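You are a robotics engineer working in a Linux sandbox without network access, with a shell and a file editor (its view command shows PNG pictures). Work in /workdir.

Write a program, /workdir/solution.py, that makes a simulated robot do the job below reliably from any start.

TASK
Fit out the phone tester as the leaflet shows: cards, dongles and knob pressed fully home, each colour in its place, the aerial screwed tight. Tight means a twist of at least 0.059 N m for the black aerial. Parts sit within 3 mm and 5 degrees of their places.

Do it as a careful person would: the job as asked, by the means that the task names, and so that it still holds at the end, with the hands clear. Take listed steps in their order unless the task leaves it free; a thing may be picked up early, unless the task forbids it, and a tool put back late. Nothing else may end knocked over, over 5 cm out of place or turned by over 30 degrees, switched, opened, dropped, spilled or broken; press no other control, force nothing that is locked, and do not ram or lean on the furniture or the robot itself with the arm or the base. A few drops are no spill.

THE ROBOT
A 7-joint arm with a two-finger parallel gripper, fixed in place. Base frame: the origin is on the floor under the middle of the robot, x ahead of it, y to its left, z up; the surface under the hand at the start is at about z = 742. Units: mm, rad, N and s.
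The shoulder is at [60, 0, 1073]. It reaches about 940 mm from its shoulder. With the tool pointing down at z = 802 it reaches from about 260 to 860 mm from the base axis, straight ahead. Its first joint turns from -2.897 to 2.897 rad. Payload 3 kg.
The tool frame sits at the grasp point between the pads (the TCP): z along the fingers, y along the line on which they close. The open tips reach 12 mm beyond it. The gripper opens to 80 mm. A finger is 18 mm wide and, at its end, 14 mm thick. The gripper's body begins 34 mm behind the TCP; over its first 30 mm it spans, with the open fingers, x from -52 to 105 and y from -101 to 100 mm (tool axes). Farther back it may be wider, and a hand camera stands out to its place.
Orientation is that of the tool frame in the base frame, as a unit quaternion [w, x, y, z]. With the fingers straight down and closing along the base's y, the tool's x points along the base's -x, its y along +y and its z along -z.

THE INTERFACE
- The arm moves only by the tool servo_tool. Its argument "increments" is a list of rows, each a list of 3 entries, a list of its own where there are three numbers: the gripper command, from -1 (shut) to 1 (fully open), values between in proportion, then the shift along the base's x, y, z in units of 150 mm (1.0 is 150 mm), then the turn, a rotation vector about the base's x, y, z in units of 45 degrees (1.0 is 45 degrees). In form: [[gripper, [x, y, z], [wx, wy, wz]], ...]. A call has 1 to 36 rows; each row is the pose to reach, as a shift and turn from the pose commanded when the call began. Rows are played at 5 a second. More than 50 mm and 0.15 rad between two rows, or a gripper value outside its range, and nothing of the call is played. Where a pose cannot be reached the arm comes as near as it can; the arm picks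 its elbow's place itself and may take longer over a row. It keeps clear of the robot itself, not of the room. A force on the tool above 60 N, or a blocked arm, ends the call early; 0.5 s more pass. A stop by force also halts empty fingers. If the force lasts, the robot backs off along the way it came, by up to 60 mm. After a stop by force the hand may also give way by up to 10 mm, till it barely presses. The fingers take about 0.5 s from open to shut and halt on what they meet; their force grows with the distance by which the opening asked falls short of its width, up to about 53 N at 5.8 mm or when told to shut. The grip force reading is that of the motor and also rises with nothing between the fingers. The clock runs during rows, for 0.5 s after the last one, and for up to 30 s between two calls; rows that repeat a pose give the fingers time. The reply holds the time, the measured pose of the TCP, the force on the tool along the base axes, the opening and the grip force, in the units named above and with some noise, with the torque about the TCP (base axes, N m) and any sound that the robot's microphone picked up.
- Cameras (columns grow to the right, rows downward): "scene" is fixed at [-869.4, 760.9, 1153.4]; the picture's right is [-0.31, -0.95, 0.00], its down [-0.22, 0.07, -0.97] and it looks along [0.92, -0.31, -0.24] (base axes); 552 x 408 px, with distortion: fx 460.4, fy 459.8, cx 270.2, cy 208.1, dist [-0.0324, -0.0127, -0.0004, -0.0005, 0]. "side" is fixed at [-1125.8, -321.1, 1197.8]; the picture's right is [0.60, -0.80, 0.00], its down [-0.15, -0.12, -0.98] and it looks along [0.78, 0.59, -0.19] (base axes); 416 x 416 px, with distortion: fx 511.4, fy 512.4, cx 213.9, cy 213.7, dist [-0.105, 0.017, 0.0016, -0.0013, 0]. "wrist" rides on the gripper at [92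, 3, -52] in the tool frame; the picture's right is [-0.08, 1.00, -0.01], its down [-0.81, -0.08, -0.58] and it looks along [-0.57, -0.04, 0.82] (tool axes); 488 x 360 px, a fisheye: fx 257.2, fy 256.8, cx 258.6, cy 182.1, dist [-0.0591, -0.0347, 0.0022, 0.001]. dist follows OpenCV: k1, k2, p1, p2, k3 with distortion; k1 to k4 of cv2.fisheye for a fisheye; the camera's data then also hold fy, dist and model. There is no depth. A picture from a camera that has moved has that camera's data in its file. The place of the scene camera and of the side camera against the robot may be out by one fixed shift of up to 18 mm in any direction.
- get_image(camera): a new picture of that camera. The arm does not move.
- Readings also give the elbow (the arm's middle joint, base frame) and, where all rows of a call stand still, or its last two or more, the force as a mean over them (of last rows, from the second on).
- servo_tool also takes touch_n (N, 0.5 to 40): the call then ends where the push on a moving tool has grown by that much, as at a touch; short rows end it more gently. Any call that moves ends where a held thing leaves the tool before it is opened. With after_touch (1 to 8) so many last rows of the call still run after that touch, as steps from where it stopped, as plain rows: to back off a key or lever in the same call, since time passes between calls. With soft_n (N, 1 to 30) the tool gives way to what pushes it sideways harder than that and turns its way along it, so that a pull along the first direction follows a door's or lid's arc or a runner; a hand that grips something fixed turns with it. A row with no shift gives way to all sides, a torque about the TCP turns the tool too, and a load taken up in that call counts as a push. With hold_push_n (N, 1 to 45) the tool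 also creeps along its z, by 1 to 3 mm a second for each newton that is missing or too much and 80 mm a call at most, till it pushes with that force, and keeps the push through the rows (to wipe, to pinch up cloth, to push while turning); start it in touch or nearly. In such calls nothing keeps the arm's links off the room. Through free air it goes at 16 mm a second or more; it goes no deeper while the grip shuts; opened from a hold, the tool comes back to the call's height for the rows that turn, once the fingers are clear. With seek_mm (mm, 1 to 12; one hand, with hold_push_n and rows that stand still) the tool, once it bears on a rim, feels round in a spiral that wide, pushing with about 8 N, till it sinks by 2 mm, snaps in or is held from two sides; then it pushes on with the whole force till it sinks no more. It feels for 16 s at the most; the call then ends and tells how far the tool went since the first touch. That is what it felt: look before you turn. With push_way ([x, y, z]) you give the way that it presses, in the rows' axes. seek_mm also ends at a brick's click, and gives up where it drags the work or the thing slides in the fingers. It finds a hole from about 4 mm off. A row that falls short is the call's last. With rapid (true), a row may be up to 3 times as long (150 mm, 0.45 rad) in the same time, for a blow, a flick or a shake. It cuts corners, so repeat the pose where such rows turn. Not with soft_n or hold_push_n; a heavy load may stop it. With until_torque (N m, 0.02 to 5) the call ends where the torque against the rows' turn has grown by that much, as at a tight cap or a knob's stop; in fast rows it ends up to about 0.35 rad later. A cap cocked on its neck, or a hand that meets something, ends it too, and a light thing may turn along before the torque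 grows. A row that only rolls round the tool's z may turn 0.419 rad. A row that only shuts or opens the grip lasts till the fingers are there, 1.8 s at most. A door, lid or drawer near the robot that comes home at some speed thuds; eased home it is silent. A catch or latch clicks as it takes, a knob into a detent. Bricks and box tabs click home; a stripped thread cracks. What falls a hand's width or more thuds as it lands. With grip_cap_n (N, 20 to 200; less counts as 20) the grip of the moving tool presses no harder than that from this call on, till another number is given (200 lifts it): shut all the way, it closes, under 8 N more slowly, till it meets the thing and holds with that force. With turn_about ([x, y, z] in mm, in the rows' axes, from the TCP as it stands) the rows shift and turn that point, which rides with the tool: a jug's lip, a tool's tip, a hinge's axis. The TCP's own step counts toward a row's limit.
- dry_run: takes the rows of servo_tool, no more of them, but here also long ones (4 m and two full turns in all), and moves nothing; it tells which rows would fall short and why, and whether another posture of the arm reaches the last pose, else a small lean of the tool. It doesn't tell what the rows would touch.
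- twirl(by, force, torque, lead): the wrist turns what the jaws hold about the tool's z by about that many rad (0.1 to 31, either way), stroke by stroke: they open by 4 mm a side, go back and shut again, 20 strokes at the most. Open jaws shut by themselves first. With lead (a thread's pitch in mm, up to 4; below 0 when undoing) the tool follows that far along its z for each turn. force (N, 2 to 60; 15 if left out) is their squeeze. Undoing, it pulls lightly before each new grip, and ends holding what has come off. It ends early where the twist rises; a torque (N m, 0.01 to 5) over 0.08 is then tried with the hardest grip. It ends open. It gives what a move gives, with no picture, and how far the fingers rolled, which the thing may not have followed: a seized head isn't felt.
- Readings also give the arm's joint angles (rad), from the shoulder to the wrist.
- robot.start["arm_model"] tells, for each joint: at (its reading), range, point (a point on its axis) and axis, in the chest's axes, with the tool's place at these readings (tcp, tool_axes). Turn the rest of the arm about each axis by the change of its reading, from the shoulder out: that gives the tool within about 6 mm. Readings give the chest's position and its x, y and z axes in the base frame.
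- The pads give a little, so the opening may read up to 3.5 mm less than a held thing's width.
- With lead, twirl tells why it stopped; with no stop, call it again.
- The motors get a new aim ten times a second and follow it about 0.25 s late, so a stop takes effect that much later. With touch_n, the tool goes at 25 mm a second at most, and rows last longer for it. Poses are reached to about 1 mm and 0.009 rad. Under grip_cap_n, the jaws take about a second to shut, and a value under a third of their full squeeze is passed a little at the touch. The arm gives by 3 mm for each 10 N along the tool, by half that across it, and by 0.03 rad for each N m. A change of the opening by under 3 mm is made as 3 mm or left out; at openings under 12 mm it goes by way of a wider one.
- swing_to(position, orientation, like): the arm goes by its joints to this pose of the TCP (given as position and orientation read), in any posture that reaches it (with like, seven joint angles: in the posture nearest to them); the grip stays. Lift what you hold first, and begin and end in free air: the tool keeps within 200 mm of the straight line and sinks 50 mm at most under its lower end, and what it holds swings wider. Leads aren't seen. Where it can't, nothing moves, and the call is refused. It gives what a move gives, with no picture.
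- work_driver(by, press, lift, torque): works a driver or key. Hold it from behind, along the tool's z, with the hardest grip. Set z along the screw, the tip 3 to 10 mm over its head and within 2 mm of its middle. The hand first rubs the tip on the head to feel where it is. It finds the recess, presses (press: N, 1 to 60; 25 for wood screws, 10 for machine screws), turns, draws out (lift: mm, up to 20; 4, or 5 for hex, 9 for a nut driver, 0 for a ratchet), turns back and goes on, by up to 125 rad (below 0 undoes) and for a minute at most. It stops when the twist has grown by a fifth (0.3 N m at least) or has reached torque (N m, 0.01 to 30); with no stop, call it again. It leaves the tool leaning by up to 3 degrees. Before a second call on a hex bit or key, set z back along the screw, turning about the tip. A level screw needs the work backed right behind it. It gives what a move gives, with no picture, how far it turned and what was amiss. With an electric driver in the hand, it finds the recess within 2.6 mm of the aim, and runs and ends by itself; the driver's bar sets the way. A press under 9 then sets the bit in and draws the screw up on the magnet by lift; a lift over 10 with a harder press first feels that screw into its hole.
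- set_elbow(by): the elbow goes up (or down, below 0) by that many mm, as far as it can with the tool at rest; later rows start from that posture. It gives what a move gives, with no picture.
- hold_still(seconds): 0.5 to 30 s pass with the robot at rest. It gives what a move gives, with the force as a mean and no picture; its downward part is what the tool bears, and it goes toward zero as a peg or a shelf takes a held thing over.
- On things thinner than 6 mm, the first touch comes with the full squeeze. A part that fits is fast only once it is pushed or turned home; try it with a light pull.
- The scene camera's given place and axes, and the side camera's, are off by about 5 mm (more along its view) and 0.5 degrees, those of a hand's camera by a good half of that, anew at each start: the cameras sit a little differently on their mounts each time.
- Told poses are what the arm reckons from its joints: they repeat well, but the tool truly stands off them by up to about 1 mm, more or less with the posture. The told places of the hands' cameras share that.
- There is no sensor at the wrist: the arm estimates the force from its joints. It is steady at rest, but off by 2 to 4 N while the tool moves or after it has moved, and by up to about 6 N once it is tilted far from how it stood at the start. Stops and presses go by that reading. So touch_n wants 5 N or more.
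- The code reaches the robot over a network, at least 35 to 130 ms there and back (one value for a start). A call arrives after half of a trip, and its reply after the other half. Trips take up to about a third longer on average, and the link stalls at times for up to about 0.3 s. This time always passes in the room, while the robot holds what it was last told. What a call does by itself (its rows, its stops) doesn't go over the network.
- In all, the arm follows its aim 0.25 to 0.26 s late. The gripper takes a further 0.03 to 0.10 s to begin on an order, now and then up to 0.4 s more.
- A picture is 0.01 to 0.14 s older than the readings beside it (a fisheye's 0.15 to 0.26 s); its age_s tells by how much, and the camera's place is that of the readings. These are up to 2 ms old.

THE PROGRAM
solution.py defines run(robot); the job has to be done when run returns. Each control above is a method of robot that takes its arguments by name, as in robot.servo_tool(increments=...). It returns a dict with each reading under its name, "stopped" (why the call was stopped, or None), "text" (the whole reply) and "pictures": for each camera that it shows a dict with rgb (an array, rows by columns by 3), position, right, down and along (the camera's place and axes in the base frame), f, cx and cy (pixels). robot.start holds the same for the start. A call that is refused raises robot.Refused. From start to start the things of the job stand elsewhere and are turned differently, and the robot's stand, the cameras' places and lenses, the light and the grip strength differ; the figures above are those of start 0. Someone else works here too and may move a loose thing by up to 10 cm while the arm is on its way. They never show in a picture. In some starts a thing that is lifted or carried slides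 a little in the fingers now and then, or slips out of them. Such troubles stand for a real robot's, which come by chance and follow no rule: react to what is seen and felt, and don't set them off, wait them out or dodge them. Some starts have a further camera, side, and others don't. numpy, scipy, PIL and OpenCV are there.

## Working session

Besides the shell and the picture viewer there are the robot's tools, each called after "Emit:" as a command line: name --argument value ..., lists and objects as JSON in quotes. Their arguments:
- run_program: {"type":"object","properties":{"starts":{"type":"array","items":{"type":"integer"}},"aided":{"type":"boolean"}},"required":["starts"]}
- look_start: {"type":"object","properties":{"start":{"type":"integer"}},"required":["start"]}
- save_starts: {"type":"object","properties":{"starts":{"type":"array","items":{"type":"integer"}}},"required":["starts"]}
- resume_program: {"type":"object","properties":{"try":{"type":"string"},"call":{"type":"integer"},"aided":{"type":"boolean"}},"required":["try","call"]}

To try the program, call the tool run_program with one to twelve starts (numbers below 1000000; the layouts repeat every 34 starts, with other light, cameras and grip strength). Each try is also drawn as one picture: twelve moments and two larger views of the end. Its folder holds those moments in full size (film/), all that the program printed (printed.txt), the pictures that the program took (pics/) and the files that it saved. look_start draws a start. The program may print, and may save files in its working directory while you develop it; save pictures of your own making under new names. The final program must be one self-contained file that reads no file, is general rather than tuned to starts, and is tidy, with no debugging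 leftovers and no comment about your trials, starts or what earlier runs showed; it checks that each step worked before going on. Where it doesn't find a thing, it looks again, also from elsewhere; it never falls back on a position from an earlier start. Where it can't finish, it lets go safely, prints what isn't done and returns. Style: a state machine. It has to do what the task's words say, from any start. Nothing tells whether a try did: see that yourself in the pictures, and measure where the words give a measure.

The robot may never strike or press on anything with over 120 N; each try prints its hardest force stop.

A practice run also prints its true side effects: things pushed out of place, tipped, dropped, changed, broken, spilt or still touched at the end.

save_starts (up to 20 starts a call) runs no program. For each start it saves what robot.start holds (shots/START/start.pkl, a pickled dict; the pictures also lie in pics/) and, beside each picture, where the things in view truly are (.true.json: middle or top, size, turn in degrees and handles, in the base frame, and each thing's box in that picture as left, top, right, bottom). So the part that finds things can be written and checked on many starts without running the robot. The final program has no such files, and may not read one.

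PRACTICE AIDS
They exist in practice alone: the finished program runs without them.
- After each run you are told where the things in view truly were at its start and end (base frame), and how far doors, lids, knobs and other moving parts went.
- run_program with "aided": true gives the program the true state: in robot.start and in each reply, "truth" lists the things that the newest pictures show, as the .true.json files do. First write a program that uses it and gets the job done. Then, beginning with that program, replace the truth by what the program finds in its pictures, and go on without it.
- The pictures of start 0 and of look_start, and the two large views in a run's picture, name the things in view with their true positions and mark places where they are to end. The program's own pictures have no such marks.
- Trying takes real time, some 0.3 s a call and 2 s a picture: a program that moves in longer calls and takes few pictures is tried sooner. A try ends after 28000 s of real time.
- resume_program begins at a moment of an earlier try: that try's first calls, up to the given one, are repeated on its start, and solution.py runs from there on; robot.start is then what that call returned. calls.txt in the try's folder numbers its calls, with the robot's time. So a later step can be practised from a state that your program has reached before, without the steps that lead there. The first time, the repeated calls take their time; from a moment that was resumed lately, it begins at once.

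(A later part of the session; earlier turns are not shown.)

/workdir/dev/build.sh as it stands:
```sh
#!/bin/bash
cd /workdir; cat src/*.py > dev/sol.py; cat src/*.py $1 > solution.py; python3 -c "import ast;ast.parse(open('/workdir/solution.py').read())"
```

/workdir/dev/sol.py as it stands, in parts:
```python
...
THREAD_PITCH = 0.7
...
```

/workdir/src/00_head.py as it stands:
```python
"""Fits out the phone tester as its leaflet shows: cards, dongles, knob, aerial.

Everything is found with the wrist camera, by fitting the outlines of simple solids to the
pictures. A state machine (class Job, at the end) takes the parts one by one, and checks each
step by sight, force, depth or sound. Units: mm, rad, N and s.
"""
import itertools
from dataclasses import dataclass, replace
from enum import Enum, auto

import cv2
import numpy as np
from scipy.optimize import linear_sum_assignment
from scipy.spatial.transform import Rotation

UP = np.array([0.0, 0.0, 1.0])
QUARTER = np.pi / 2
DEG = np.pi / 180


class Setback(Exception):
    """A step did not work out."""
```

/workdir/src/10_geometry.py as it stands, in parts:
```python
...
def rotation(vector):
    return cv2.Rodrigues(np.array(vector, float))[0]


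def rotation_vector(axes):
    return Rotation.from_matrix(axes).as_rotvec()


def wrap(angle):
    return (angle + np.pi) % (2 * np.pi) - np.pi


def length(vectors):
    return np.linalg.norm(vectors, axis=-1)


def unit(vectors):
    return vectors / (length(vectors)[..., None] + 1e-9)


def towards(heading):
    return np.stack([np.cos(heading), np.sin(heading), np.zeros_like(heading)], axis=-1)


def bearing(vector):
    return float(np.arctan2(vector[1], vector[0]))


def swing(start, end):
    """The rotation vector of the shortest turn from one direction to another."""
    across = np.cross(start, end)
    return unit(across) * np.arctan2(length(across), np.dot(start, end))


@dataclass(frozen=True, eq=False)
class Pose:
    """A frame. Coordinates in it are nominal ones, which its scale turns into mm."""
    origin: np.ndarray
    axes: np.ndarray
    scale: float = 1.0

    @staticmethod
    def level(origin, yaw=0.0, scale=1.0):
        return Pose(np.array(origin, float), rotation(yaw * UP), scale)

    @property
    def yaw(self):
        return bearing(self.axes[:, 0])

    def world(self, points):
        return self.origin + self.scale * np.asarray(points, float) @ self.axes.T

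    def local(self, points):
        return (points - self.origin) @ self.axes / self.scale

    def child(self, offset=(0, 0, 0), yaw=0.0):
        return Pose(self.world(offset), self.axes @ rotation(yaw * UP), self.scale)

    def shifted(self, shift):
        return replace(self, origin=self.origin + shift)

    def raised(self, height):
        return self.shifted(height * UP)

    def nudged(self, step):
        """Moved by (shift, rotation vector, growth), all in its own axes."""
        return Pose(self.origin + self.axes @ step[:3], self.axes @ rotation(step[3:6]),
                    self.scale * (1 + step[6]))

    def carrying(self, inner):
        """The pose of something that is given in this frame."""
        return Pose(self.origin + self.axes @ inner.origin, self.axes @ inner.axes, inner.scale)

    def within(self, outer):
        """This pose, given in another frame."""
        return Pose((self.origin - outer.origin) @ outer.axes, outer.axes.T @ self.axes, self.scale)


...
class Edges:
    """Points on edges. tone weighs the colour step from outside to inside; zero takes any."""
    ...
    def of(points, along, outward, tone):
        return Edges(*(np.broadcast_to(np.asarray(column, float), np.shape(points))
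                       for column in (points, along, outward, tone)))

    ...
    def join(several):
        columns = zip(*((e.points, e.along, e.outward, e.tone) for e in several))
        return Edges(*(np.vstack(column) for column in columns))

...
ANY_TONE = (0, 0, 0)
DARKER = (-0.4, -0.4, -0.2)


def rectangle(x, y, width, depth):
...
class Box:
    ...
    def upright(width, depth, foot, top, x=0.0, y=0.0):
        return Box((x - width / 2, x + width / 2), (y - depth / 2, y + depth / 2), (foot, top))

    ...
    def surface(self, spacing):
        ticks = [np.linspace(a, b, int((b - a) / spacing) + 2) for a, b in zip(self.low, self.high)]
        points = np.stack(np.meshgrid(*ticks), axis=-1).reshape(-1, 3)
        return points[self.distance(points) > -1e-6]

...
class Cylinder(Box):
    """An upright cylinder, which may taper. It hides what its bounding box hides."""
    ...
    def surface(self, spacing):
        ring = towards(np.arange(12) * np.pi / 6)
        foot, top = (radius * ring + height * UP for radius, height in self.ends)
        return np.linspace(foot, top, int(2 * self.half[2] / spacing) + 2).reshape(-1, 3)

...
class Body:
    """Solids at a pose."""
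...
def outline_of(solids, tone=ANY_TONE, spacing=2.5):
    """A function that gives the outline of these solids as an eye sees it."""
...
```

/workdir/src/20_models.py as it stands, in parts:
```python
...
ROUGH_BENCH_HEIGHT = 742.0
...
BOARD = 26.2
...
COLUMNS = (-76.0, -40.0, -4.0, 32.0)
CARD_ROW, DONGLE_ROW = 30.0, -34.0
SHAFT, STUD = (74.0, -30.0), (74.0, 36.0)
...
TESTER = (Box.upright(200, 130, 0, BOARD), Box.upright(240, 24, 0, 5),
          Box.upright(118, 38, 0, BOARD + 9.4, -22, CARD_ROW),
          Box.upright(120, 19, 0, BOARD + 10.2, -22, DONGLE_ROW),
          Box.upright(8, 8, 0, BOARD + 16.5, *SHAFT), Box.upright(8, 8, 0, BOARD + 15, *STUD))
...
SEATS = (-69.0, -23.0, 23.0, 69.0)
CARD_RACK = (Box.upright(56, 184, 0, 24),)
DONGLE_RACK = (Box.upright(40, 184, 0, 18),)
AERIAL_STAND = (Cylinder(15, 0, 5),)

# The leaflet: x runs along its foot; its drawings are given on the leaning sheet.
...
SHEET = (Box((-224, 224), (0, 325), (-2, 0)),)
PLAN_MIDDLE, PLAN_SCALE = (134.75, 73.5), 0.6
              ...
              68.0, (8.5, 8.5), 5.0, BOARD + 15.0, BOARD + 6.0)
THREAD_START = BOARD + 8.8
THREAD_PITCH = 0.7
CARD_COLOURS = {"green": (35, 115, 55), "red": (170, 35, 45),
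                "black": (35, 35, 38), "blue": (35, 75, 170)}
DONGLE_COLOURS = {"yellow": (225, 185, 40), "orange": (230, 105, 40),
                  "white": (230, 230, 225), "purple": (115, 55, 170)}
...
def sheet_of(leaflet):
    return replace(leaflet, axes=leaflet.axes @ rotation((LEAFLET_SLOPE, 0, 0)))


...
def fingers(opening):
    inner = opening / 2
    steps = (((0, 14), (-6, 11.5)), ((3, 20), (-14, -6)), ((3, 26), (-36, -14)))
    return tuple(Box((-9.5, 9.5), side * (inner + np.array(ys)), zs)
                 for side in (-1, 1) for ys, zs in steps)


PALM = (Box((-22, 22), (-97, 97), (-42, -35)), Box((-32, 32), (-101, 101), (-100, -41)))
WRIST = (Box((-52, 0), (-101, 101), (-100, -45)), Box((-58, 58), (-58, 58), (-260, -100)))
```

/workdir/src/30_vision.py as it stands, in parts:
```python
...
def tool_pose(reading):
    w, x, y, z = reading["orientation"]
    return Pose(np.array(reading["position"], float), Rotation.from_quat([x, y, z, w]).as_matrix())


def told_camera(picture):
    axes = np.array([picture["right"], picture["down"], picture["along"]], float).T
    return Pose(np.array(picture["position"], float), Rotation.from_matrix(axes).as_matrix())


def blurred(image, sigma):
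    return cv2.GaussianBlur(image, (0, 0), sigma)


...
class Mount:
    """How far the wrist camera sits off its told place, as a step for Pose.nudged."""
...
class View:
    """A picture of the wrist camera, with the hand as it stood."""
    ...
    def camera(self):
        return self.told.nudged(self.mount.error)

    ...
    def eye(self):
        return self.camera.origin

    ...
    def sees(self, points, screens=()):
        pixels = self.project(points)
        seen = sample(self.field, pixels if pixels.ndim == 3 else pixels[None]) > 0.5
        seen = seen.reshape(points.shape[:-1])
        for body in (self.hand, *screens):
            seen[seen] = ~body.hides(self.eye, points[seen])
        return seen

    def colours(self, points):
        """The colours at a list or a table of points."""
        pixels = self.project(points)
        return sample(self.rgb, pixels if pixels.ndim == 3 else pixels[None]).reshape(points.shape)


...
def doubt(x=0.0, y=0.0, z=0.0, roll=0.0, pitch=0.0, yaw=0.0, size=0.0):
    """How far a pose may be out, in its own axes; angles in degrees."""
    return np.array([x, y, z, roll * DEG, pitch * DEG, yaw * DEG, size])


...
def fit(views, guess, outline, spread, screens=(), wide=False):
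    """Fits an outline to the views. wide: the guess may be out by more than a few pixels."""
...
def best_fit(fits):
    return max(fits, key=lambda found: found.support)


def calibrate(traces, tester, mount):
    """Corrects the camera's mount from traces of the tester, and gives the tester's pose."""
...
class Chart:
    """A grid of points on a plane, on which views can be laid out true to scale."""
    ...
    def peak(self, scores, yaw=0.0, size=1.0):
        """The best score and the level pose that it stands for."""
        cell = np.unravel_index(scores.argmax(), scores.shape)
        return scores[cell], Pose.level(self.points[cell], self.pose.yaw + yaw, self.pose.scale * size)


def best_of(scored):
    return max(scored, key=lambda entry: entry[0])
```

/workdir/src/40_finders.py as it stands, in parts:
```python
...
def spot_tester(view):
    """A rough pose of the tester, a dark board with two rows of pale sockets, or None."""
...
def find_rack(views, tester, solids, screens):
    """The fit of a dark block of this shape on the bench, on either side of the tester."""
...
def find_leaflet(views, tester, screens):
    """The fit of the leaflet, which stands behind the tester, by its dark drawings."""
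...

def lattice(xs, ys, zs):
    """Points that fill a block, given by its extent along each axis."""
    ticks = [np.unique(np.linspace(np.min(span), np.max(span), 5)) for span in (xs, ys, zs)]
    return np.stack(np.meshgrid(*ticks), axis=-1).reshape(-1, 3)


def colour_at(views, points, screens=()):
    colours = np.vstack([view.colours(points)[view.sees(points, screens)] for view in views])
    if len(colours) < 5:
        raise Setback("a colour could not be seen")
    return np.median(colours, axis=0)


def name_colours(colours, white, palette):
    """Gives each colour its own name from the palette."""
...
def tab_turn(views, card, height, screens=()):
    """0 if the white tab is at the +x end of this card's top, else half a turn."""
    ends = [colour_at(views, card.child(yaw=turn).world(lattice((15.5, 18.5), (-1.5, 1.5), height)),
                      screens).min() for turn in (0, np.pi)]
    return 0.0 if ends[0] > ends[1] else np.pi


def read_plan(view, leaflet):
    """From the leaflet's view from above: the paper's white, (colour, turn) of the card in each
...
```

View /workdir/v/a.png

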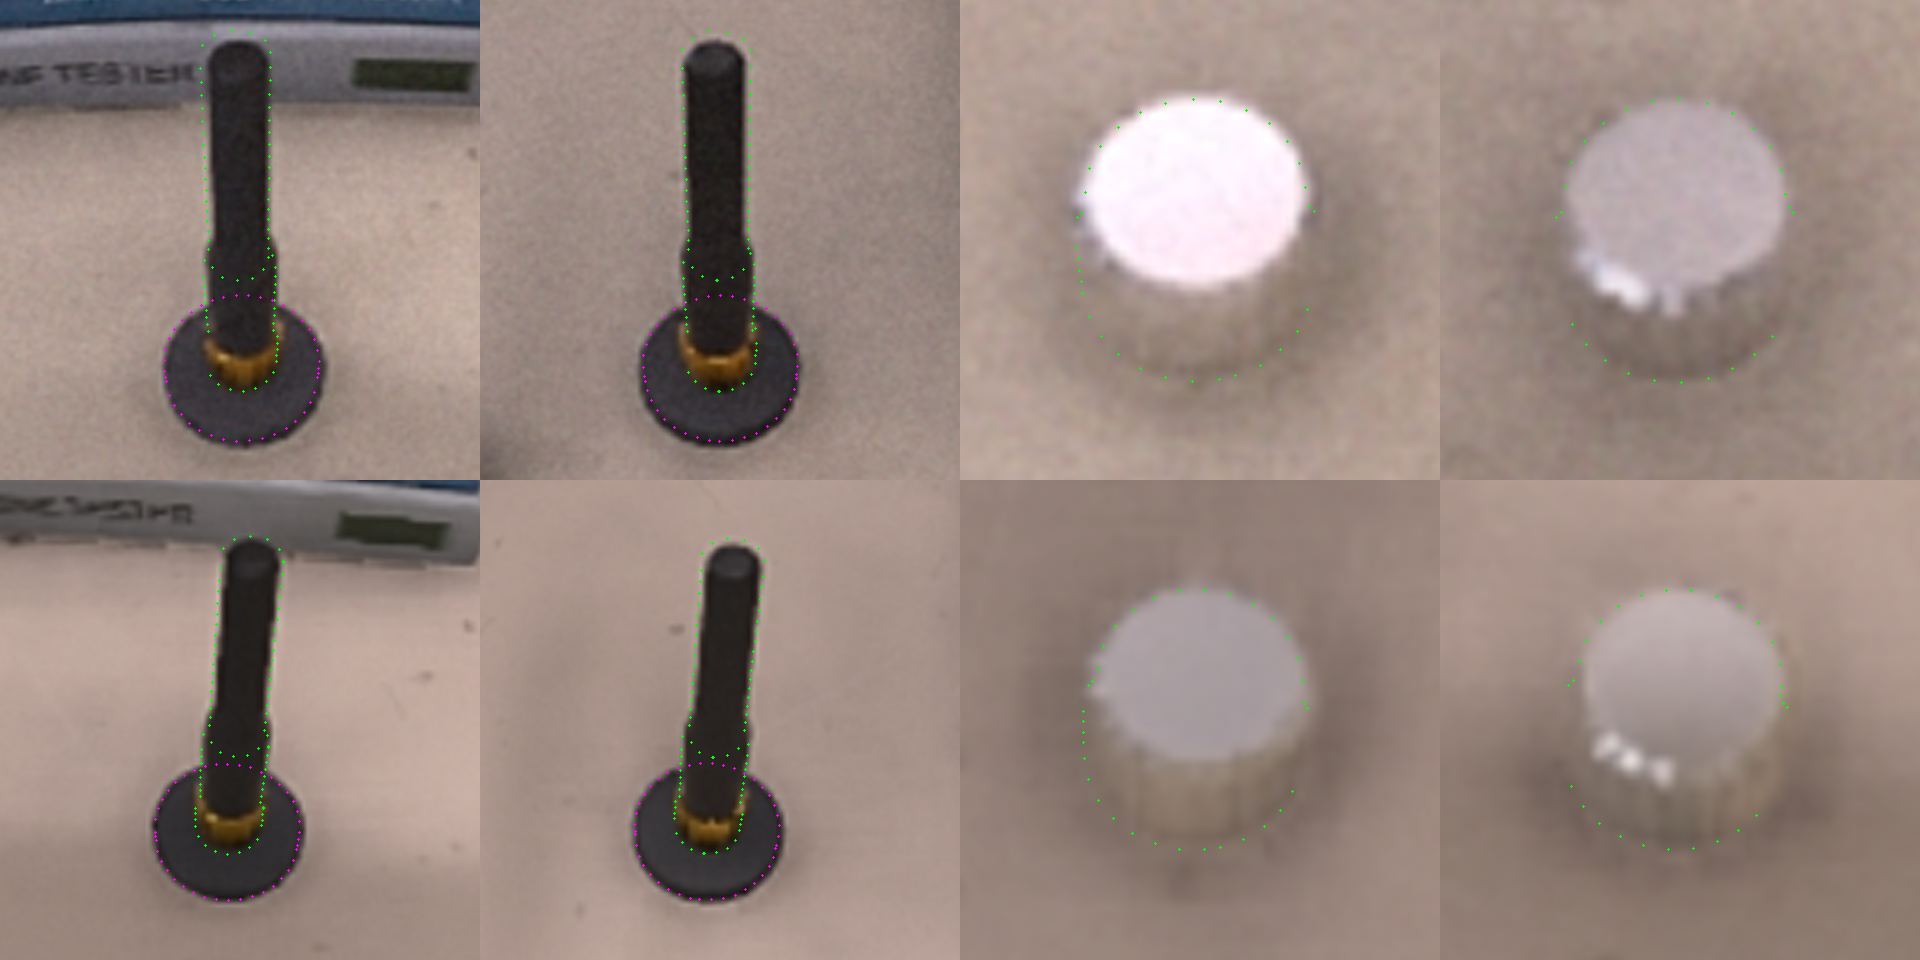

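```bash
cd /workdir && python3 - <<'E'
p='src/20_models.py'; s=open(p).read()
a=s.index('@dataclass(frozen=True, eq=False)\nclass Kind'); b=s.index('THREAD_START')
s=s[:a]+'''@dataclass(frozen=True, eq=False)
class Kind:
    """A kind of part. It stands along z, and is widest along x; a card's tab is at +x."""
    name: str
    solids: tuple
    outline: Callable
    grip_height: float   # of the grasp point over the part's foot
    widths: tuple        # between the jaws, when they close along y and along x
    turns: int           # in so many equal turns it fits its place
    rest: float          # height of its foot over the bench where it waits,
    mouth: float         # where it first meets its place on the tester,
    home: float          # and where it is fully home
    rack: tuple = ()

    @property
    def top(self):
        return self.solids[0].high[2]


def knob_outline(_eye):
    """The knob's side mirrors the bench, but its top is bluer."""
    ring = towards(np.arange(0, 360, 12) * DEG)
    return Edges.of(10.2 * ring + 15.7 * UP, np.cross(UP, ring), ring, BLUER)


CARD_SOLIDS = (Box((-19.5, 19.5), (-3.5, 3.5), (36, 46)), Box((13.5, 20.5), (-3.6, 3.6), (34, 49.3)),
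               Box.upright(38, 1.6, 9, 36), Box.upright(30, 1.6, 0, 9))
DONGLE_SOLIDS = (Box.upright(17.6, 8.6, 10, 49.3), Box.upright(12, 4.5, 0, 10))
AERIAL_SOLIDS = (Cylinder(4.6, 31, 77, 3.8), Cylinder(5.7, 9, 31), Cylinder(6.8, 0, 9))

CARD = Kind("card", CARD_SOLIDS, outline_of(CARD_SOLIDS), grip_height=42.5, widths=(7, 40),
            turns=1, rest=4, mouth=BOARD + 9.4, home=BOARD + 1, rack=CARD_RACK)
DONGLE = Kind("dongle", DONGLE_SOLIDS, outline_of(DONGLE_SOLIDS), grip_height=43, widths=(9, 18),
              turns=2, rest=6.5, mouth=BOARD + 10.2, home=BOARD + 0.8, rack=DONGLE_RACK)
KNOB = Kind("knob", (Cylinder(11, 0, 16),), knob_outline, grip_height=17.5, widths=(21.5, 21.5),
            turns=18, rest=0, mouth=BOARD + 16.5, home=BOARD + 4.5)
AERIAL = Kind("aerial", AERIAL_SOLIDS, outline_of(AERIAL_SOLIDS[:2], DARKER), grip_height=68,
              widths=(8.5, 8.5), turns=18, rest=5, mouth=BOARD + 15, home=BOARD + 6)
'''+s[b:]
s=s.replace("AERIAL_STAND = (Cylinder(15, 0, 5),)\n","")
s=s.replace('''WRIST = (Box((-52, 0), (-101, 101), (-100, -45)), Box((-58, 58), (-58, 58), (-260, -100)))
''','''WRIST = (Box((-52, 0), (-101, 101), (-100, -45)), Box((-58, 58), (-58, 58), (-260, -100)))
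FOREARM = (Box((-300, 55), (-130, 130), (-60, 60)),)
''')
open(p,'w').write(s)
p='src/10_geometry.py'; s=open(p).read()
s=s.replace("DARKER = (-0.4, -0.4, -0.2)\n","DARKER = (-0.4, -0.4, -0.2)\nBLUER = (-1.6, 0, 2.0)\n")
s=s.replace('''    def within(self, outer):''','''    def holder(self, inner):
        """The frame within which this pose is inner."""
        axes = self.axes @ inner.axes.T
        return Pose(self.origin - axes @ inner.origin, axes)

    def within(self, outer):''')
open(p,'w').write(s)
p='src/00_head.py'; s=open(p).read()
s=s.replace("from enum import Enum, auto\n","from enum import Enum, auto\nfrom typing import Callable\n")
open(p,'w').write(s)
p='src/40_finders.py'; s=open(p).read()
s=s.replace('''def lattice(''','''def ring_scores(views, chart, radius, tone, screens):
    """For each point of a chart, how well the views agree on a disc of this tone there."""
    total, weight = 0.0, 8.0
    for view in views:
        image = blurred(view.colours(chart.points) @ np.float32(tone), 0.7)
        seen = view.sees(chart.points, screens)
        for way in towards(np.arange(0, 360, 22.5) * DEG)[:, :2] / chart.cell:
            inner, outer = (np.round(way * (radius + side)).astype(int) for side in (-2, 2))
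            step = np.roll(image, inner, (0, 1)) - np.roll(image, outer, (0, 1))
            counts = np.roll(seen, outer, (0, 1))
            total, weight = total + counts * step / (np.abs(step) + 10), weight + counts
    return total / weight


def find_knob(views, tester, screens):
    """The fit of the knob on the bench."""
    chart = Chart(tester.child((0, 0, KNOB.top)), 420, 300, 1.5)
    scores = ring_scores(views, chart, 10.2, BLUER, screens)
    return best_fit(fit(views, rough.child((0, 0, -KNOB.top)), KNOB.outline, doubt(2, 2), screens)
                    for rough in chart.peaks(scores, 4))


def find_aerial(views, tester, screens):
    """The fit of the aerial, a dark upright rod."""
    scores = 0.0
    for height in (20, 35, 50, 65):
        chart = Chart(tester.child((0, 0, AERIAL.rest + height)), 400, 280, 2.5)
        scores = scores + ring_scores(views, chart, 5.5, DARKER, screens)
    return best_fit(fit(views, rough.child((0, 0, -height)), AERIAL.outline, doubt(2, 2), screens,
                        wide=True) for rough in chart.peaks(scores, 4))


def lattice(''')
open(p,'w').write(s)
p='src/30_vision.py'; s=open(p).read()
s=s.replace('''

def best_of(''','''
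    def peaks(self, scores, count):
        """The poses of the best few scores that stand apart."""
        for _ in range(count):
            pose = self.peak(scores)[1]
            scores = np.where(length(self.points - pose.origin) < 15, -np.inf, scores)
            yield pose


def best_of(''')
open(p,'w').write(s)
E
cat > src/50_arm.py <<'E'

# ---------------------------------------------------------------------------------------------
# The arm
# ---------------------------------------------------------------------------------------------

WIDE_OPEN = 80.0
HAND_LENGTH, WRIST_OFFSET = 207.0, 88.0
ARM_SPANS = (200.0, 715.0)
MOST_ROWS = 36


def hand_axes(heading, pitch=0.0):
    """Fingers down and the camera facing the heading; a positive pitch raises its gaze."""
    return rotation(heading * UP) @ rotation((0, -pitch, 0)) @ np.diag([-1.0, 1.0, -1.0])


@dataclass(frozen=True, eq=False)
class Posture:
    """Roughly how the arm stands for a pose of the tool."""
    span: float      # from the shoulder to the wrist
    roll: float      # of the last joint, from the middle of its range
    forearm: Pose


class Arm:
    """Moves the robot by poses of its tool, and keeps its latest reading."""

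    def __init__(self, robot):
        self.robot, self.reading, self.mount = robot, robot.start, Mount()
        model = robot.start["arm_model"]
        self.shoulder = np.add(robot.start["chest position"], model["point"][1])
        self.most_roll = np.ptp(model["range"][6]) / 2
        self.camera = told_camera(robot.start["pictures"]["wrist"]).within(self.pose)
        self.asked_opening = WIDE_OPEN
        self.snapped = False

    @property
    def pose(self):
        return tool_pose(self.reading)

    @property
    def opening(self):
        return self.reading["width"]

    @property
    def force(self):
        return np.array(self.reading.get("mean force", self.reading["ft_force"]), float)

    def posture(self, tool):
        x, y, z = tool.axes.T
        flange = tool.origin - HAND_LENGTH * z - self.shoulder
        span = np.hypot(flange @ z, length(np.cross(flange, z)) - WRIST_OFFSET)
        dip = 0.8 * np.arccos(min(span / 730, 1))
        along = np.cos(dip) * towards(bearing(flange)) - np.sin(dip) * UP
        hinge = unit(np.cross(along, z))
        outward = np.cross(z, hinge)
        middle = np.mean(self.robot.start["arm_model"]["range"][6])
        return Posture(span, wrap(np.arctan2(outward @ y, -outward @ x) - middle),
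                       Pose(self.shoulder + flange - WRIST_OFFSET * outward,
                            np.column_stack([along, hinge, np.cross(along, hinge)])))

    def path(self, waypoints, stride, turn):
        """Poses from the first waypoint on, turning the way that the last joint allows."""
        poses = []
        for start, goal in zip(waypoints, waypoints[1:]):
            tilt, shift = swing(start.axes[:, 2], goal.axes[:, 2]), goal.origin - start.origin
            first, last, untwisted = (self.posture(pose).roll for pose in
                                      (start, goal, Pose(goal.origin, rotation(tilt) @ start.axes)))
            twist = last - first - wrap(untwisted - first)
            count = int(max(length(shift) / stride, np.hypot(length(tilt), twist) / turn)) + 1
            poses += [Pose(start.origin + share * shift,
                           rotation(share * tilt) @ start.axes @ rotation(share * twist * UP))
                      for share in np.arange(1, count + 1) / count]
        return poses

    def rows(self, poses, since):
        return [[2 * self.asked_opening / WIDE_OPEN - 1, ((pose.origin - since.origin) / 150).tolist(),
                 (rotation_vector(pose.axes @ since.axes.T) / (45 * DEG)).tolist()] for pose in poses]

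    def can_follow(self, waypoints):
        poses = self.path([self.pose, *waypoints], 150, 0.6)
        return "would fall short" not in self.robot.dry_run(increments=self.rows(poses, self.pose))

    def note(self, reading):
        self.reading = reading
        self.snapped |= "snap" in str(reading.get("heard"))

    def move(self, *waypoints, stride=35.0, rest=1, **options):
        """Goes through the waypoints. With touch_n, tells whether it stopped at a touch."""
        since = self.pose
        poses = self.path([since, *waypoints], stride, 0.14)
        poses += poses[-1:] * rest
        while poses:
            some, poses = poses[:MOST_ROWS], poses[MOST_ROWS:]
            self.note(self.robot.servo_tool(increments=self.rows(some, since), **options))
            since, stopped = some[-1], self.reading["stopped"]
            if stopped and options and self.opening > 1:
                return True
            if stopped and not options:
                raise Setback(f"the arm was stopped: {stopped}")
            if any(key.startswith("out of reach") for key in self.reading):
                raise Setback("the arm fell short")
            if stopped:
                return True
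        return False

    def settle(self, goal):
        """Takes out what is left of the way to a pose."""
        for _ in range(2):
            left = goal.within(self.pose)
            if length(left.origin) > 0.2 or length(rotation_vector(left.axes)) > 0.003:
                self.move(goal, stride=10, rest=2)

    def jaws(self, opening):
        self.asked_opening = float(np.clip(opening, 0, WIDE_OPEN))
        self.move(self.pose)

    def view(self):
        self.note(self.robot.get_image(camera="wrist"))
        return View(self.reading["pictures"]["wrist"], self.pose, self.opening, self.mount)

    def press(self, unloaded, most_force, lowest):
        """Presses down in steps, giving way sideways, till something snaps; then eases off."""
        start, asked = self.pose.origin, np.zeros(3)
        for _ in range(30):
            load = self.force - unloaded
            if self.snapped or load[2] > most_force or self.pose.origin[2] < lowest:
                break
            step = np.append(0.12 * load[:2], -2.0)
            asked += step
            self.move(self.pose.shifted(step), rest=2)
        self.move(self.pose.shifted(self.pose.origin - start - asked), stride=5, rest=2)

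E
cat > src/60_plan.py <<'E'

# ---------------------------------------------------------------------------------------------
# Choosing grasps, viewpoints and routes that keep clear of everything
# ---------------------------------------------------------------------------------------------

HOVER = 35.0
STROKE = 150 * DEG


@dataclass(eq=False)
class Part:
    kind: Kind
    name: str
    home: Pose
    pose: Pose = None    # where it was last seen
    fitted: bool = False


class Scene:
    """What is known of the things on the bench."""

    def __init__(self):
        self.tester, self.leaflet, self.racks, self.parts = None, None, {}, []

    def bodies(self, without=None):
        bodies = [Body(pose, kind.rack) for kind, pose in self.racks.items()]
        bodies += [Body(part.pose, part.kind.solids) for part in self.parts
                   if part.pose and part is not without]
        if self.tester:
            bodies.append(Body(self.tester, TESTER))
        if self.leaflet:
            bodies.append(Body(sheet_of(self.leaflet), SHEET))
        return bodies


@dataclass(frozen=True, eq=False)
class Grasp:
    kind: Kind
    held: Pose       # the part within the tool's frame
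    width: float

    @property
    def opening(self):
        return self.width + 14


class Space:
    """The free room for the arm while it deals with one part."""
    PLENTY = 25.0

    def __init__(self, arm, scene, without=None):
        self.arm = arm
        self.bench = scene.tester.origin[2] if scene.tester else ROUGH_BENCH_HEIGHT
        self.points = np.vstack([np.empty((0, 3))]
                                + [body.surface() for body in scene.bodies(without)])
        self.camera = Box(*(arm.camera.world((0, 0, -8))[:, None] + (-17, 17)))

    def gap_to(self, body):
        corners = body.surface(np.inf)
        low, high = corners.min(axis=0), corners.max(axis=0)
        near = ((self.points > low - self.PLENTY) & (self.points < high + self.PLENTY)).all(axis=1)
        gap = body.distance(self.points[near]).min(initial=self.PLENTY)
        return gap if low[2] > self.bench + 1 else -1.0

    def gap(self, tool, opening, grasp=None):
        """The room round the arm, and round what it holds; negative if it cannot be there."""
        posture = self.arm.posture(tool)
        if not ARM_SPANS[0] < posture.span < ARM_SPANS[1]:
            return -1.0
        if abs(posture.roll) > self.arm.most_roll - 0.03:
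            return -1.0
        bodies = [Body(tool, fingers(opening)), Body(tool, (*PALM, *WRIST, self.camera)),
                  Body(posture.forearm, FOREARM)]
        if grasp:
            bodies.append(Body(tool.carrying(grasp.held), grasp.kind.solids))
        return min(self.gap_to(body) for body in bodies)

    def awkwardness(self, tool, opening):
        """Zero for a roomy pose with the wrist in mid range, infinite for an impossible one."""
        gap = self.gap(tool, opening)
        if gap < 0.5 or self.arm.posture(tool.raised(HOVER)).span > ARM_SPANS[1]:
            return np.inf
        return 4 * (1 / gap - 1 / self.PLENTY) + (self.arm.posture(tool).roll / self.arm.most_roll) ** 6

    def route(self, goal, grasp=None):
        """Waypoints to the goal, over whatever stands between, or None."""
        start, opening = self.arm.pose, self.arm.opening
        for rise in (0, 15, 35, 60, 100, 150, 220):
            level = min(start.origin[2], goal.origin[2]) + rise
            ends = [pose.raised(max(level - pose.origin[2], 0)) for pose in (start, goal)]
            if (all(self.gap(pose, opening, grasp) > 10
                    for pose in ends + self.arm.path(ends, 15, 0.12))
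                    and self.arm.can_follow([*ends, goal])):
                return [*ends, goal]
        return None

    def placing(self, grasp, place):
        """The awkwardness and the tool's pose for the best way to set a held part in a place."""
        tools = [place.child(yaw=2 * np.pi * turn / grasp.kind.turns).holder(grasp.held)
                 for turn in range(grasp.kind.turns)]
        return least((self.awkwardness(tool, grasp.opening), tool) for tool in tools)

    def grasping(self, part, place):
        """The awkwardness and the best grasp to take a part from where it is to a place."""
        kind, size, best = part.kind, part.pose.scale, (np.inf, None)
        headings = np.linspace(0, 2 * np.pi, max(kind.turns, 4), endpoint=False)
        for pitch in sorted(np.arange(-60, 61, 6) * DEG, key=abs):
            for heading in headings:
                by_edges = int(abs(np.sin(heading)) > 0.5 and kind.widths[1] > kind.widths[0])
                tool = Pose(size * kind.grip_height * UP, hand_axes(heading, pitch))
                grasp = Grasp(kind, Pose.level((0, 0, 0), 0, size).within(tool),
                              size * kind.widths[by_edges])
                cost = 3 * abs(pitch) + 2 * by_edges
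                if cost < best[0]:
                    cost += self.awkwardness(part.pose.holder(grasp.held), grasp.opening)
                if cost < best[0]:
                    best = least([best, (cost + self.placing(grasp, place)[0], grasp)])
        return best

    def screwing(self, point):
        """The tool's pose from which a whole stroke is free; it leans only if it has to."""
        outward = towards(bearing(point - self.arm.shoulder))
        for lean in np.arange(0, 9, 0.5) * DEG:
            tools = [Pose(point, rotation(lean * np.cross(outward, UP)) @ hand_axes(heading))
                     for heading in np.arange(0, -360, -15) * DEG]
            costs = np.array([self.awkwardness(tool, 20) for tool in tools])
            worst = np.max([np.roll(costs, -ahead) for ahead in range(11)], axis=0)
            if worst.min() < np.inf:
                return tools[worst.argmin()]
        raise Setback("there is no room to turn the aerial")


def least(scored):
    return min(scored, key=lambda entry: entry[0])

E
cat > src/70_job.py <<'E'

# ---------------------------------------------------------------------------------------------
# The job
# ---------------------------------------------------------------------------------------------

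TIGHTENING_TORQUE = 0.09


class State(Enum):
    LOCATE = auto()
    SURVEY = auto()
    CHOOSE = auto()
    PICK = auto()
    INSERT = auto()
    PRESS = auto()
    SCREW = auto()
    FINISH = auto()
    END = auto()


class Job:
    def __init__(self, robot):
        self.arm, self.scene = Arm(robot), Scene()
        self.part, self.grasp = None, None

    def run(self):
        self.state = State.LOCATE
        while self.state is not State.END:
            self.state = getattr(self, self.state.name.lower())()

    def space(self, without=None):
        return Space(self.arm, self.scene, without)

    def travel(self, goal, without=None):
        route = self.space(without).route(goal, self.grasp)
        if not route:
            raise Setback("there is no free way")
        self.arm.move(*route, rest=2)

    def look(self, target, heading, pitch=0.0, distance=220.0):
        """A view of the target, from as nearly that side as there is room for."""
        space = self.space()
        changes = itertools.product(np.arange(-180, 180, 20) * DEG, (0, 0.2, -0.2, 0.4, 0.6), (0, 60, 120))
        for turn, tilt, back in sorted(changes, key=lambda change: np.abs(change) @ (1, 2, 0.007)):
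            axes = hand_axes(heading + turn, pitch + tilt)
            gaze = Pose(target - axes @ self.arm.camera.world((0, 0, distance + back)), axes)
            route = space.gap(gaze, self.arm.opening) > 20 and space.route(gaze)
            if route:
                self.arm.move(*route, rest=2)
                return self.arm.view()
        raise Setback("there is no room to look")

    def locate(self):
        tester = spot_tester(self.arm.view())
        first = bearing(self.arm.pose.origin - self.arm.shoulder)
        for turn in np.array([0, -40, 40, -80, -120]) * DEG:
            if tester is None:
                spot = self.arm.shoulder + 430 * towards(first + turn)
                spot[2] = ROUGH_BENCH_HEIGHT + 300
                self.travel(Pose(spot, hand_axes(first + turn)))
                tester = spot_tester(self.arm.view())
        if tester is None:
            raise Setback("the tester was not found")
        self.scene.tester = tester
        return State.SURVEY

    def survey(self):
        scene, tester = self.scene, self.scene.tester
        ahead = tester.yaw + QUARTER
        views = [self.look(tester.world((0, 20, 0)), ahead, 0, 380)]
        scene.tester = tester = fit(views, tester, tester_outline, doubt(9, 9, 6, yaw=1, size=0.03), wide=True).pose
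        scene.leaflet = find_leaflet(views, tester, []).pose
        for spot, turn, pitch, distance in (((-130, -30, 0), 50, -0.2, 330), ((0, 0, BOARD), 80, 0.3, 220),
                                            ((0, 0, BOARD), 0, -0.4, 190), ((0, 0, BOARD), -70, 0, 200),
                                            ((130, -30, 0), -50, -0.2, 330)):
            views.append(self.look(tester.world(spot), ahead + turn * DEG, pitch, distance))
        for spread, wide in ((doubt(5, 5, 5, yaw=1), True), (doubt(1, 1, 1), False)):
            fits = [fit([view], tester, tester_outline, spread, wide=wide) for view in views]
            tester = calibrate([trace for found in fits if found.support > 0.7 for trace in found.traces],
                               tester, self.arm.mount)
        scene.tester = tester
        scene.leaflet = find_leaflet(views[:1], tester, []).pose
        plan = self.look(sheet_of(scene.leaflet).world((*PLAN_MIDDLE, 0)), scene.leaflet.yaw + QUARTER, 0.15, 240)
        views.append(plan)
        white, cards, dongles = read_plan(plan, scene.leaflet)
        for kind in (CARD, DONGLE):
            scene.racks[kind] = find_rack(views, tester, kind.rack, scene.bodies()).pose
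        seats = [scene.racks[CARD].child((0, y, CARD.rest)) for y in SEATS]
        names = name_colours([colour_at(views, seat.world(lattice((-9, 9), 0, (41, 44)))) for seat in seats], white, CARD_COLOURS)
        for x, (name, turn) in zip(COLUMNS, cards):
            seat = seats[names.index(name)]
            scene.parts.append(Part(CARD, f"{name} card", tester.child((x, CARD_ROW, CARD.home), turn),
                                    seat.child(yaw=tab_turn(views, seat, 46))))
        seats = [scene.racks[DONGLE].child((0, y, DONGLE.rest)) for y in SEATS]
        names = name_colours([colour_at(views, seat.world(lattice((-5, 5), 0, (36, 46)))) for seat in seats], white, DONGLE_COLOURS)
        for x, name in zip(COLUMNS, dongles):
            scene.parts.append(Part(DONGLE, f"{name} dongle", tester.child((x, DONGLE_ROW, DONGLE.home), QUARTER),
                                    seats[names.index(name)]))
        scene.parts.append(Part(KNOB, "knob", tester.child((*SHAFT, KNOB.home)), find_knob(views, tester, scene.bodies()).pose))
        scene.parts.append(Part(AERIAL, "aerial", tester.child((*STUD, AERIAL.home)), find_aerial(views, tester, scene.bodies()).pose))
        return State.CHOOSE

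    def choose(self):
        self.part = next((part for part in self.scene.parts if not part.fitted), None)
        return State.PICK if self.part else State.FINISH

    def finish(self):
        return State.END


def run(robot):
    Job(robot).run()
E
cat > dev/tail.py <<'E'


# ---- dev recorder (not part of the final program)
import pickle, traceback, time
np.set_printoptions(precision=1, suppress=True, linewidth=200)
LOG, REC, JOB = [], [], []
KEYS = ('time_s','position','orientation','ft_force','moment','width','finger_force','joint angles','elbow','chest position','chest axes','text','pictures','truth','stopped','mean force',"joints allow a turn about the tool's z of")
def log(*a): LOG.append(' '.join(str(x) for x in a))
class Spy:
    def __init__(s, robot): s.robot, s.start, s.Refused, s.n = robot, robot.start, robot.Refused, 0
    def __getattr__(s, name):
        def call(**kw):
            s.n += 1; r = getattr(s.robot, name)(**kw); j = JOB[0]; T = j.scene.tester
            tag = f"{s.n} {j.state.name} {j.part.name if j.part else ''} {name[:5]}"
            extra = {k: v for k, v in r.items() if k not in KEYS}
            if name == 'dry_run':
                if 'would fall short' in r: log(tag, str(extra)[:200])
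                return r
            if name == 'get_image':
                REC.append(dict(n=s.n, state=j.state.name, part=j.part.name if j.part else None, reading=r, truth=r.get('truth'),
                                held=j.grasp and vars(j.grasp.held), pose=j.part and j.part.pose and vars(j.part.pose), home=j.part and vars(j.part.home)))
            P = tool_pose(r); where = P.origin; A = np.eye(3)
            if T: A = T.axes; where = (P.origin - T.origin) @ A
            foot = '' if not j.grasp else f"foot{(P.carrying(j.grasp.held).origin - j.part.home.origin) @ A}"
            log(tag, {k: v for k, v in kw.items() if k not in ('increments', 'camera')} or '', 't', r['time_s'], where, foot, 'F', np.array(r.get('mean force', r['ft_force'])) @ A, 'w', r['width'],
                'q7 %.2f/%.2f' % (r['joint angles'][6], j.arm.posture(P).roll - .785), r['stopped'] or '', extra or '')
            return {k: v for k, v in r.items() if k != 'truth'}
        return call
def run(robot):
    job = Job(Spy(robot)); JOB.append(job); t = time.process_time()
    try: job.run()
    except Exception: e = traceback.format_exc(); log(e); print(job.state, job.part and job.part.name, e[-160:])
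    sc = job.scene; log('cpu', time.process_time() - t)
    pickle.dump(dict(start=robot.start, rec=REC, mount=job.arm.mount.error, tester=sc.tester and vars(sc.tester), leaflet=sc.leaflet and vars(sc.leaflet),
                     racks={k.name: vars(p) for k, p in sc.racks.items()}, parts=[(p.kind.name, p.name, vars(p.home), p.pose and vars(p.pose), p.fitted) for p in sc.parts]), open('rec.pkl', 'wb'))
    open('log.txt', 'w').write('\n'.join(LOG) + '\n')
E
dev/build.sh dev/tail.py
```

```text
(no output)
```

Emit:
run_program --starts '[0]' --aided true

```text
start 0: the program ran to its end; ended at 0 s after 1 calls; force stops 0; side effects: none; picture: runs/014_start0/film.png
truly, at the start (base frame, mm): green test card middle [-6.0, 685.0, 771.0], turned 102.0 degrees; red test card middle [13.0, 593.0, 771.0], turned 102.0 degrees; black test card middle [-16.0, 731.0, 771.0], turned -78.0 degrees; blue test card middle [3.0, 640.0, 771.0], turned 102.0 degrees; yellow dongle middle [356.0, 762.0, 774.0], turned 102.0 degrees; orange dongle middle [346.0, 808.0, 774.0], turned -78.0 degrees; white dongle middle [366.0, 716.0, 774.0], turned 102.0 degrees; purple dongle middle [375.0, 670.0, 774.0], turned -78.0 degrees; black aerial middle [234.0, 593.0, 787.0], turned 3.0 degrees; silver knob middle [25.0, 498.0, 750.0], turned -90.0 degrees
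truly, at the end (base frame, mm): green test card middle [-6.0, 685.0, 771.0], turned 102.0 degrees; red test card middle [13.0, 593.0, 771.0], turned 102.0 degrees; black test card middle [-16.0, 731.0, 771.0], turned -78.0 degrees; blue test card middle [3.0, 640.0, 771.0], turned 102.0 degrees; yellow dongle middle [356.0, 762.0, 774.0], turned 102.0 degrees; orange dongle middle [346.0, 808.0, 774.0], turned -78.0 degrees; white dongle middle [366.0, 716.0, 774.0], turned 102.0 degrees; purple dongle middle [375.0, 670.0, 774.0], turned -78.0 degrees; black aerial middle [234.0, 593.0, 787.0], turned 3.0 degrees; silver knob middle [25.0, 498.0, 750.0], turned -90.0 degrees
State.LOCATE None  np.eye(3)
  File "solution.py", line 376, in tool_pose
    w, x, y, z = reading["orientation"]
                 ~~~~~~~^^^^^^^^^^^^^^^
KeyError: 'orientation'
```

```bash
cd /workdir && python3 - <<'E'
p='src/50_arm.py'; s=open(p).read()
s=s.replace('''        self.note(self.robot.get_image(camera="wrist"))
        return View(self.reading["pictures"]["wrist"], self.pose, self.opening, self.mount)
''','''        picture = self.robot.get_image(camera="wrist")["pictures"]["wrist"]
        return View(picture, told_camera(picture).holder(self.camera), self.opening, self.mount)
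''')
open(p,'w').write(s)
p='dev/tail.py'; s=open(p).read()
s=s.replace("reading=r, truth","pic=r['pictures']['wrist'], width=j.arm.opening, truth")
s=s.replace("home=j.part and vars(j.part.home)))\n","home=j.part and vars(j.part.home)))\n                log(tag); return {k: v for k, v in r.items() if k != 'truth'}\n")
open(p,'w').write(s)
p='src/70_job.py'; s=open(p).read()
s=s.replace('''    def finish(self):
        return State.END
''','''    def pick(self):
        arm, part = self.arm, self.part
        _, grasp = self.space(part).grasping(part, part.home)
        if not grasp:
            raise Setback("there is no room to grasp it")
        arm.jaws(grasp.opening + 16)
        self.travel(part.pose.holder(grasp.held).raised(HOVER))
        found = fit([arm.view()], part.pose, part.kind.outline, doubt(1.5, 1.5))
        if found.support < 0.4:
            raise Setback(f"it is not where it was {found.support}")
        part.pose = found.pose
        tool = part.pose.holder(grasp.held)
        arm.jaws(grasp.opening)
        if arm.move(tool.raised(HOVER - 10), tool, stride=5, touch_n=10):
            raise Setback("the hand met something")
        arm.settle(tool)
        arm.jaws(0)
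        if not -4 < arm.opening - grasp.width < 3:
            raise Setback("the jaws did not close on it")
        self.grasp, part.pose = grasp, None
        arm.move(tool.raised(HOVER), stride=8)
        return State.INSERT

    def insert(self):
        arm, part, grasp = self.arm, self.part, self.grasp
        _, tool = self.space().placing(grasp, part.home)
        depth = part.home.scale * (part.kind.mouth - part.kind.home)
        self.travel(tool.raised(depth + 14))
        arm.view()
        arm.settle(tool.raised(depth + 3))
        arm.view()
        unloaded, arm.snapped = arm.force, False
        arm.move(tool, stride=1.5, rest=2, touch_n=6)
        arm.move(arm.pose, rest=2)
        if arm.pose.origin[2] - tool.origin[2] > depth - 0.3:
            raise Setback("on the rim")
        arm.press(unloaded, 4 if part.kind is AERIAL else 45, tool.origin[2] - 2)
        self.grasp, part.pose = None, part.home
        arm.jaws(grasp.width + 10)
        if part.kind is AERIAL:
            return State.SCREW
        arm.move(tool.raised(HOVER), stride=15, rest=2)
        arm.view()
        part.fitted = True
        return State.CHOOSE

    def screw(self):
        arm, part = self.arm, self.part
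        tool = self.space(part).screwing(part.home.world((0, 0, AERIAL.grip_height)))
        arm.view()
        for _ in range(6):
            arm.settle(tool)
            arm.note(arm.robot.twirl(by=4 * STROKE, force=30, torque=TIGHTENING_TORQUE, lead=THREAD_PITCH))
            if arm.reading["stopped"]:
                break
        arm.jaws(30)
        arm.move(arm.pose.raised(HOVER), stride=15, rest=2)
        arm.view()
        part.fitted = True
        return State.CHOOSE

    def finish(self):
        self.arm.jaws(WIDE_OPEN)
        self.look(self.scene.tester.world((0, 0, 40)), self.scene.tester.yaw + QUARTER, 0, 240)
        return State.END
''')
open(p,'w').write(s)
E
dev/build.sh dev/tail.py
```

```text
(no output)
```

Emit:
run_program --starts '[8]' --aided true

```text
start 8: the program ran to its end; ended at 494 s after 297 calls; force stops 0; side effects: none; picture: runs/015_start8/film.png
truly, at the start (base frame, mm): green test card middle [91.0, 588.0, 770.0], turned 101.0 degrees; red test card middle [100.0, 541.0, 770.0], turned 101.0 degrees; black test card middle [83.0, 634.0, 770.0], turned 101.0 degrees; blue test card middle [74.0, 680.0, 770.0], turned -79.0 degrees; yellow dongle middle [464.0, 609.0, 773.0], turned 101.0 degrees; orange dongle middle [446.0, 702.0, 773.0], turned 101.0 degrees; white dongle middle [455.0, 656.0, 773.0], turned 101.0 degrees; purple dongle middle [438.0, 749.0, 773.0], turned 101.0 degrees; black aerial middle [339.0, 532.0, 786.0], turned 4.0 degrees; silver knob middle [450.0, 519.0, 749.0], turned 156.0 degrees; tester leaflet middle [228.0, 879.0, 879.0], turned 11.0 degrees
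truly, at the end (base frame, mm): green test card middle [188.0, 681.0, 793.0], turned 11.0 degrees; red test card middle [224.0, 689.0, 794.0], turned 11.0 degrees; black test card middle [260.0, 695.0, 794.0], turned 11.0 degrees; blue test card middle [297.0, 702.0, 793.0], turned 11.0 degrees; yellow dongle middle [200.0, 617.0, 793.0], turned 10.0 degrees; orange dongle middle [236.0, 624.0, 793.0], turned -169.0 degrees; white dongle middle [272.0, 631.0, 793.0], turned -169.0 degrees; purple dongle middle [309.0, 637.0, 794.0], turned -169.0 degrees; black aerial middle [338.0, 716.0, 813.0], turned 175.0 degrees; silver knob middle [350.0, 649.0, 780.0], turned -164.0 degrees; tester leaflet middle [228.0, 879.0, 879.0], turned 11.0 degrees; duster middle [618.0, 712.0, 762.0], its own corners [[648.0, 728.0, 741.0], [575.0, 788.0, 742.0], [630.0, 786.0, 762.0], [663.0, 617.0, 741.0]], 19% lying open
```

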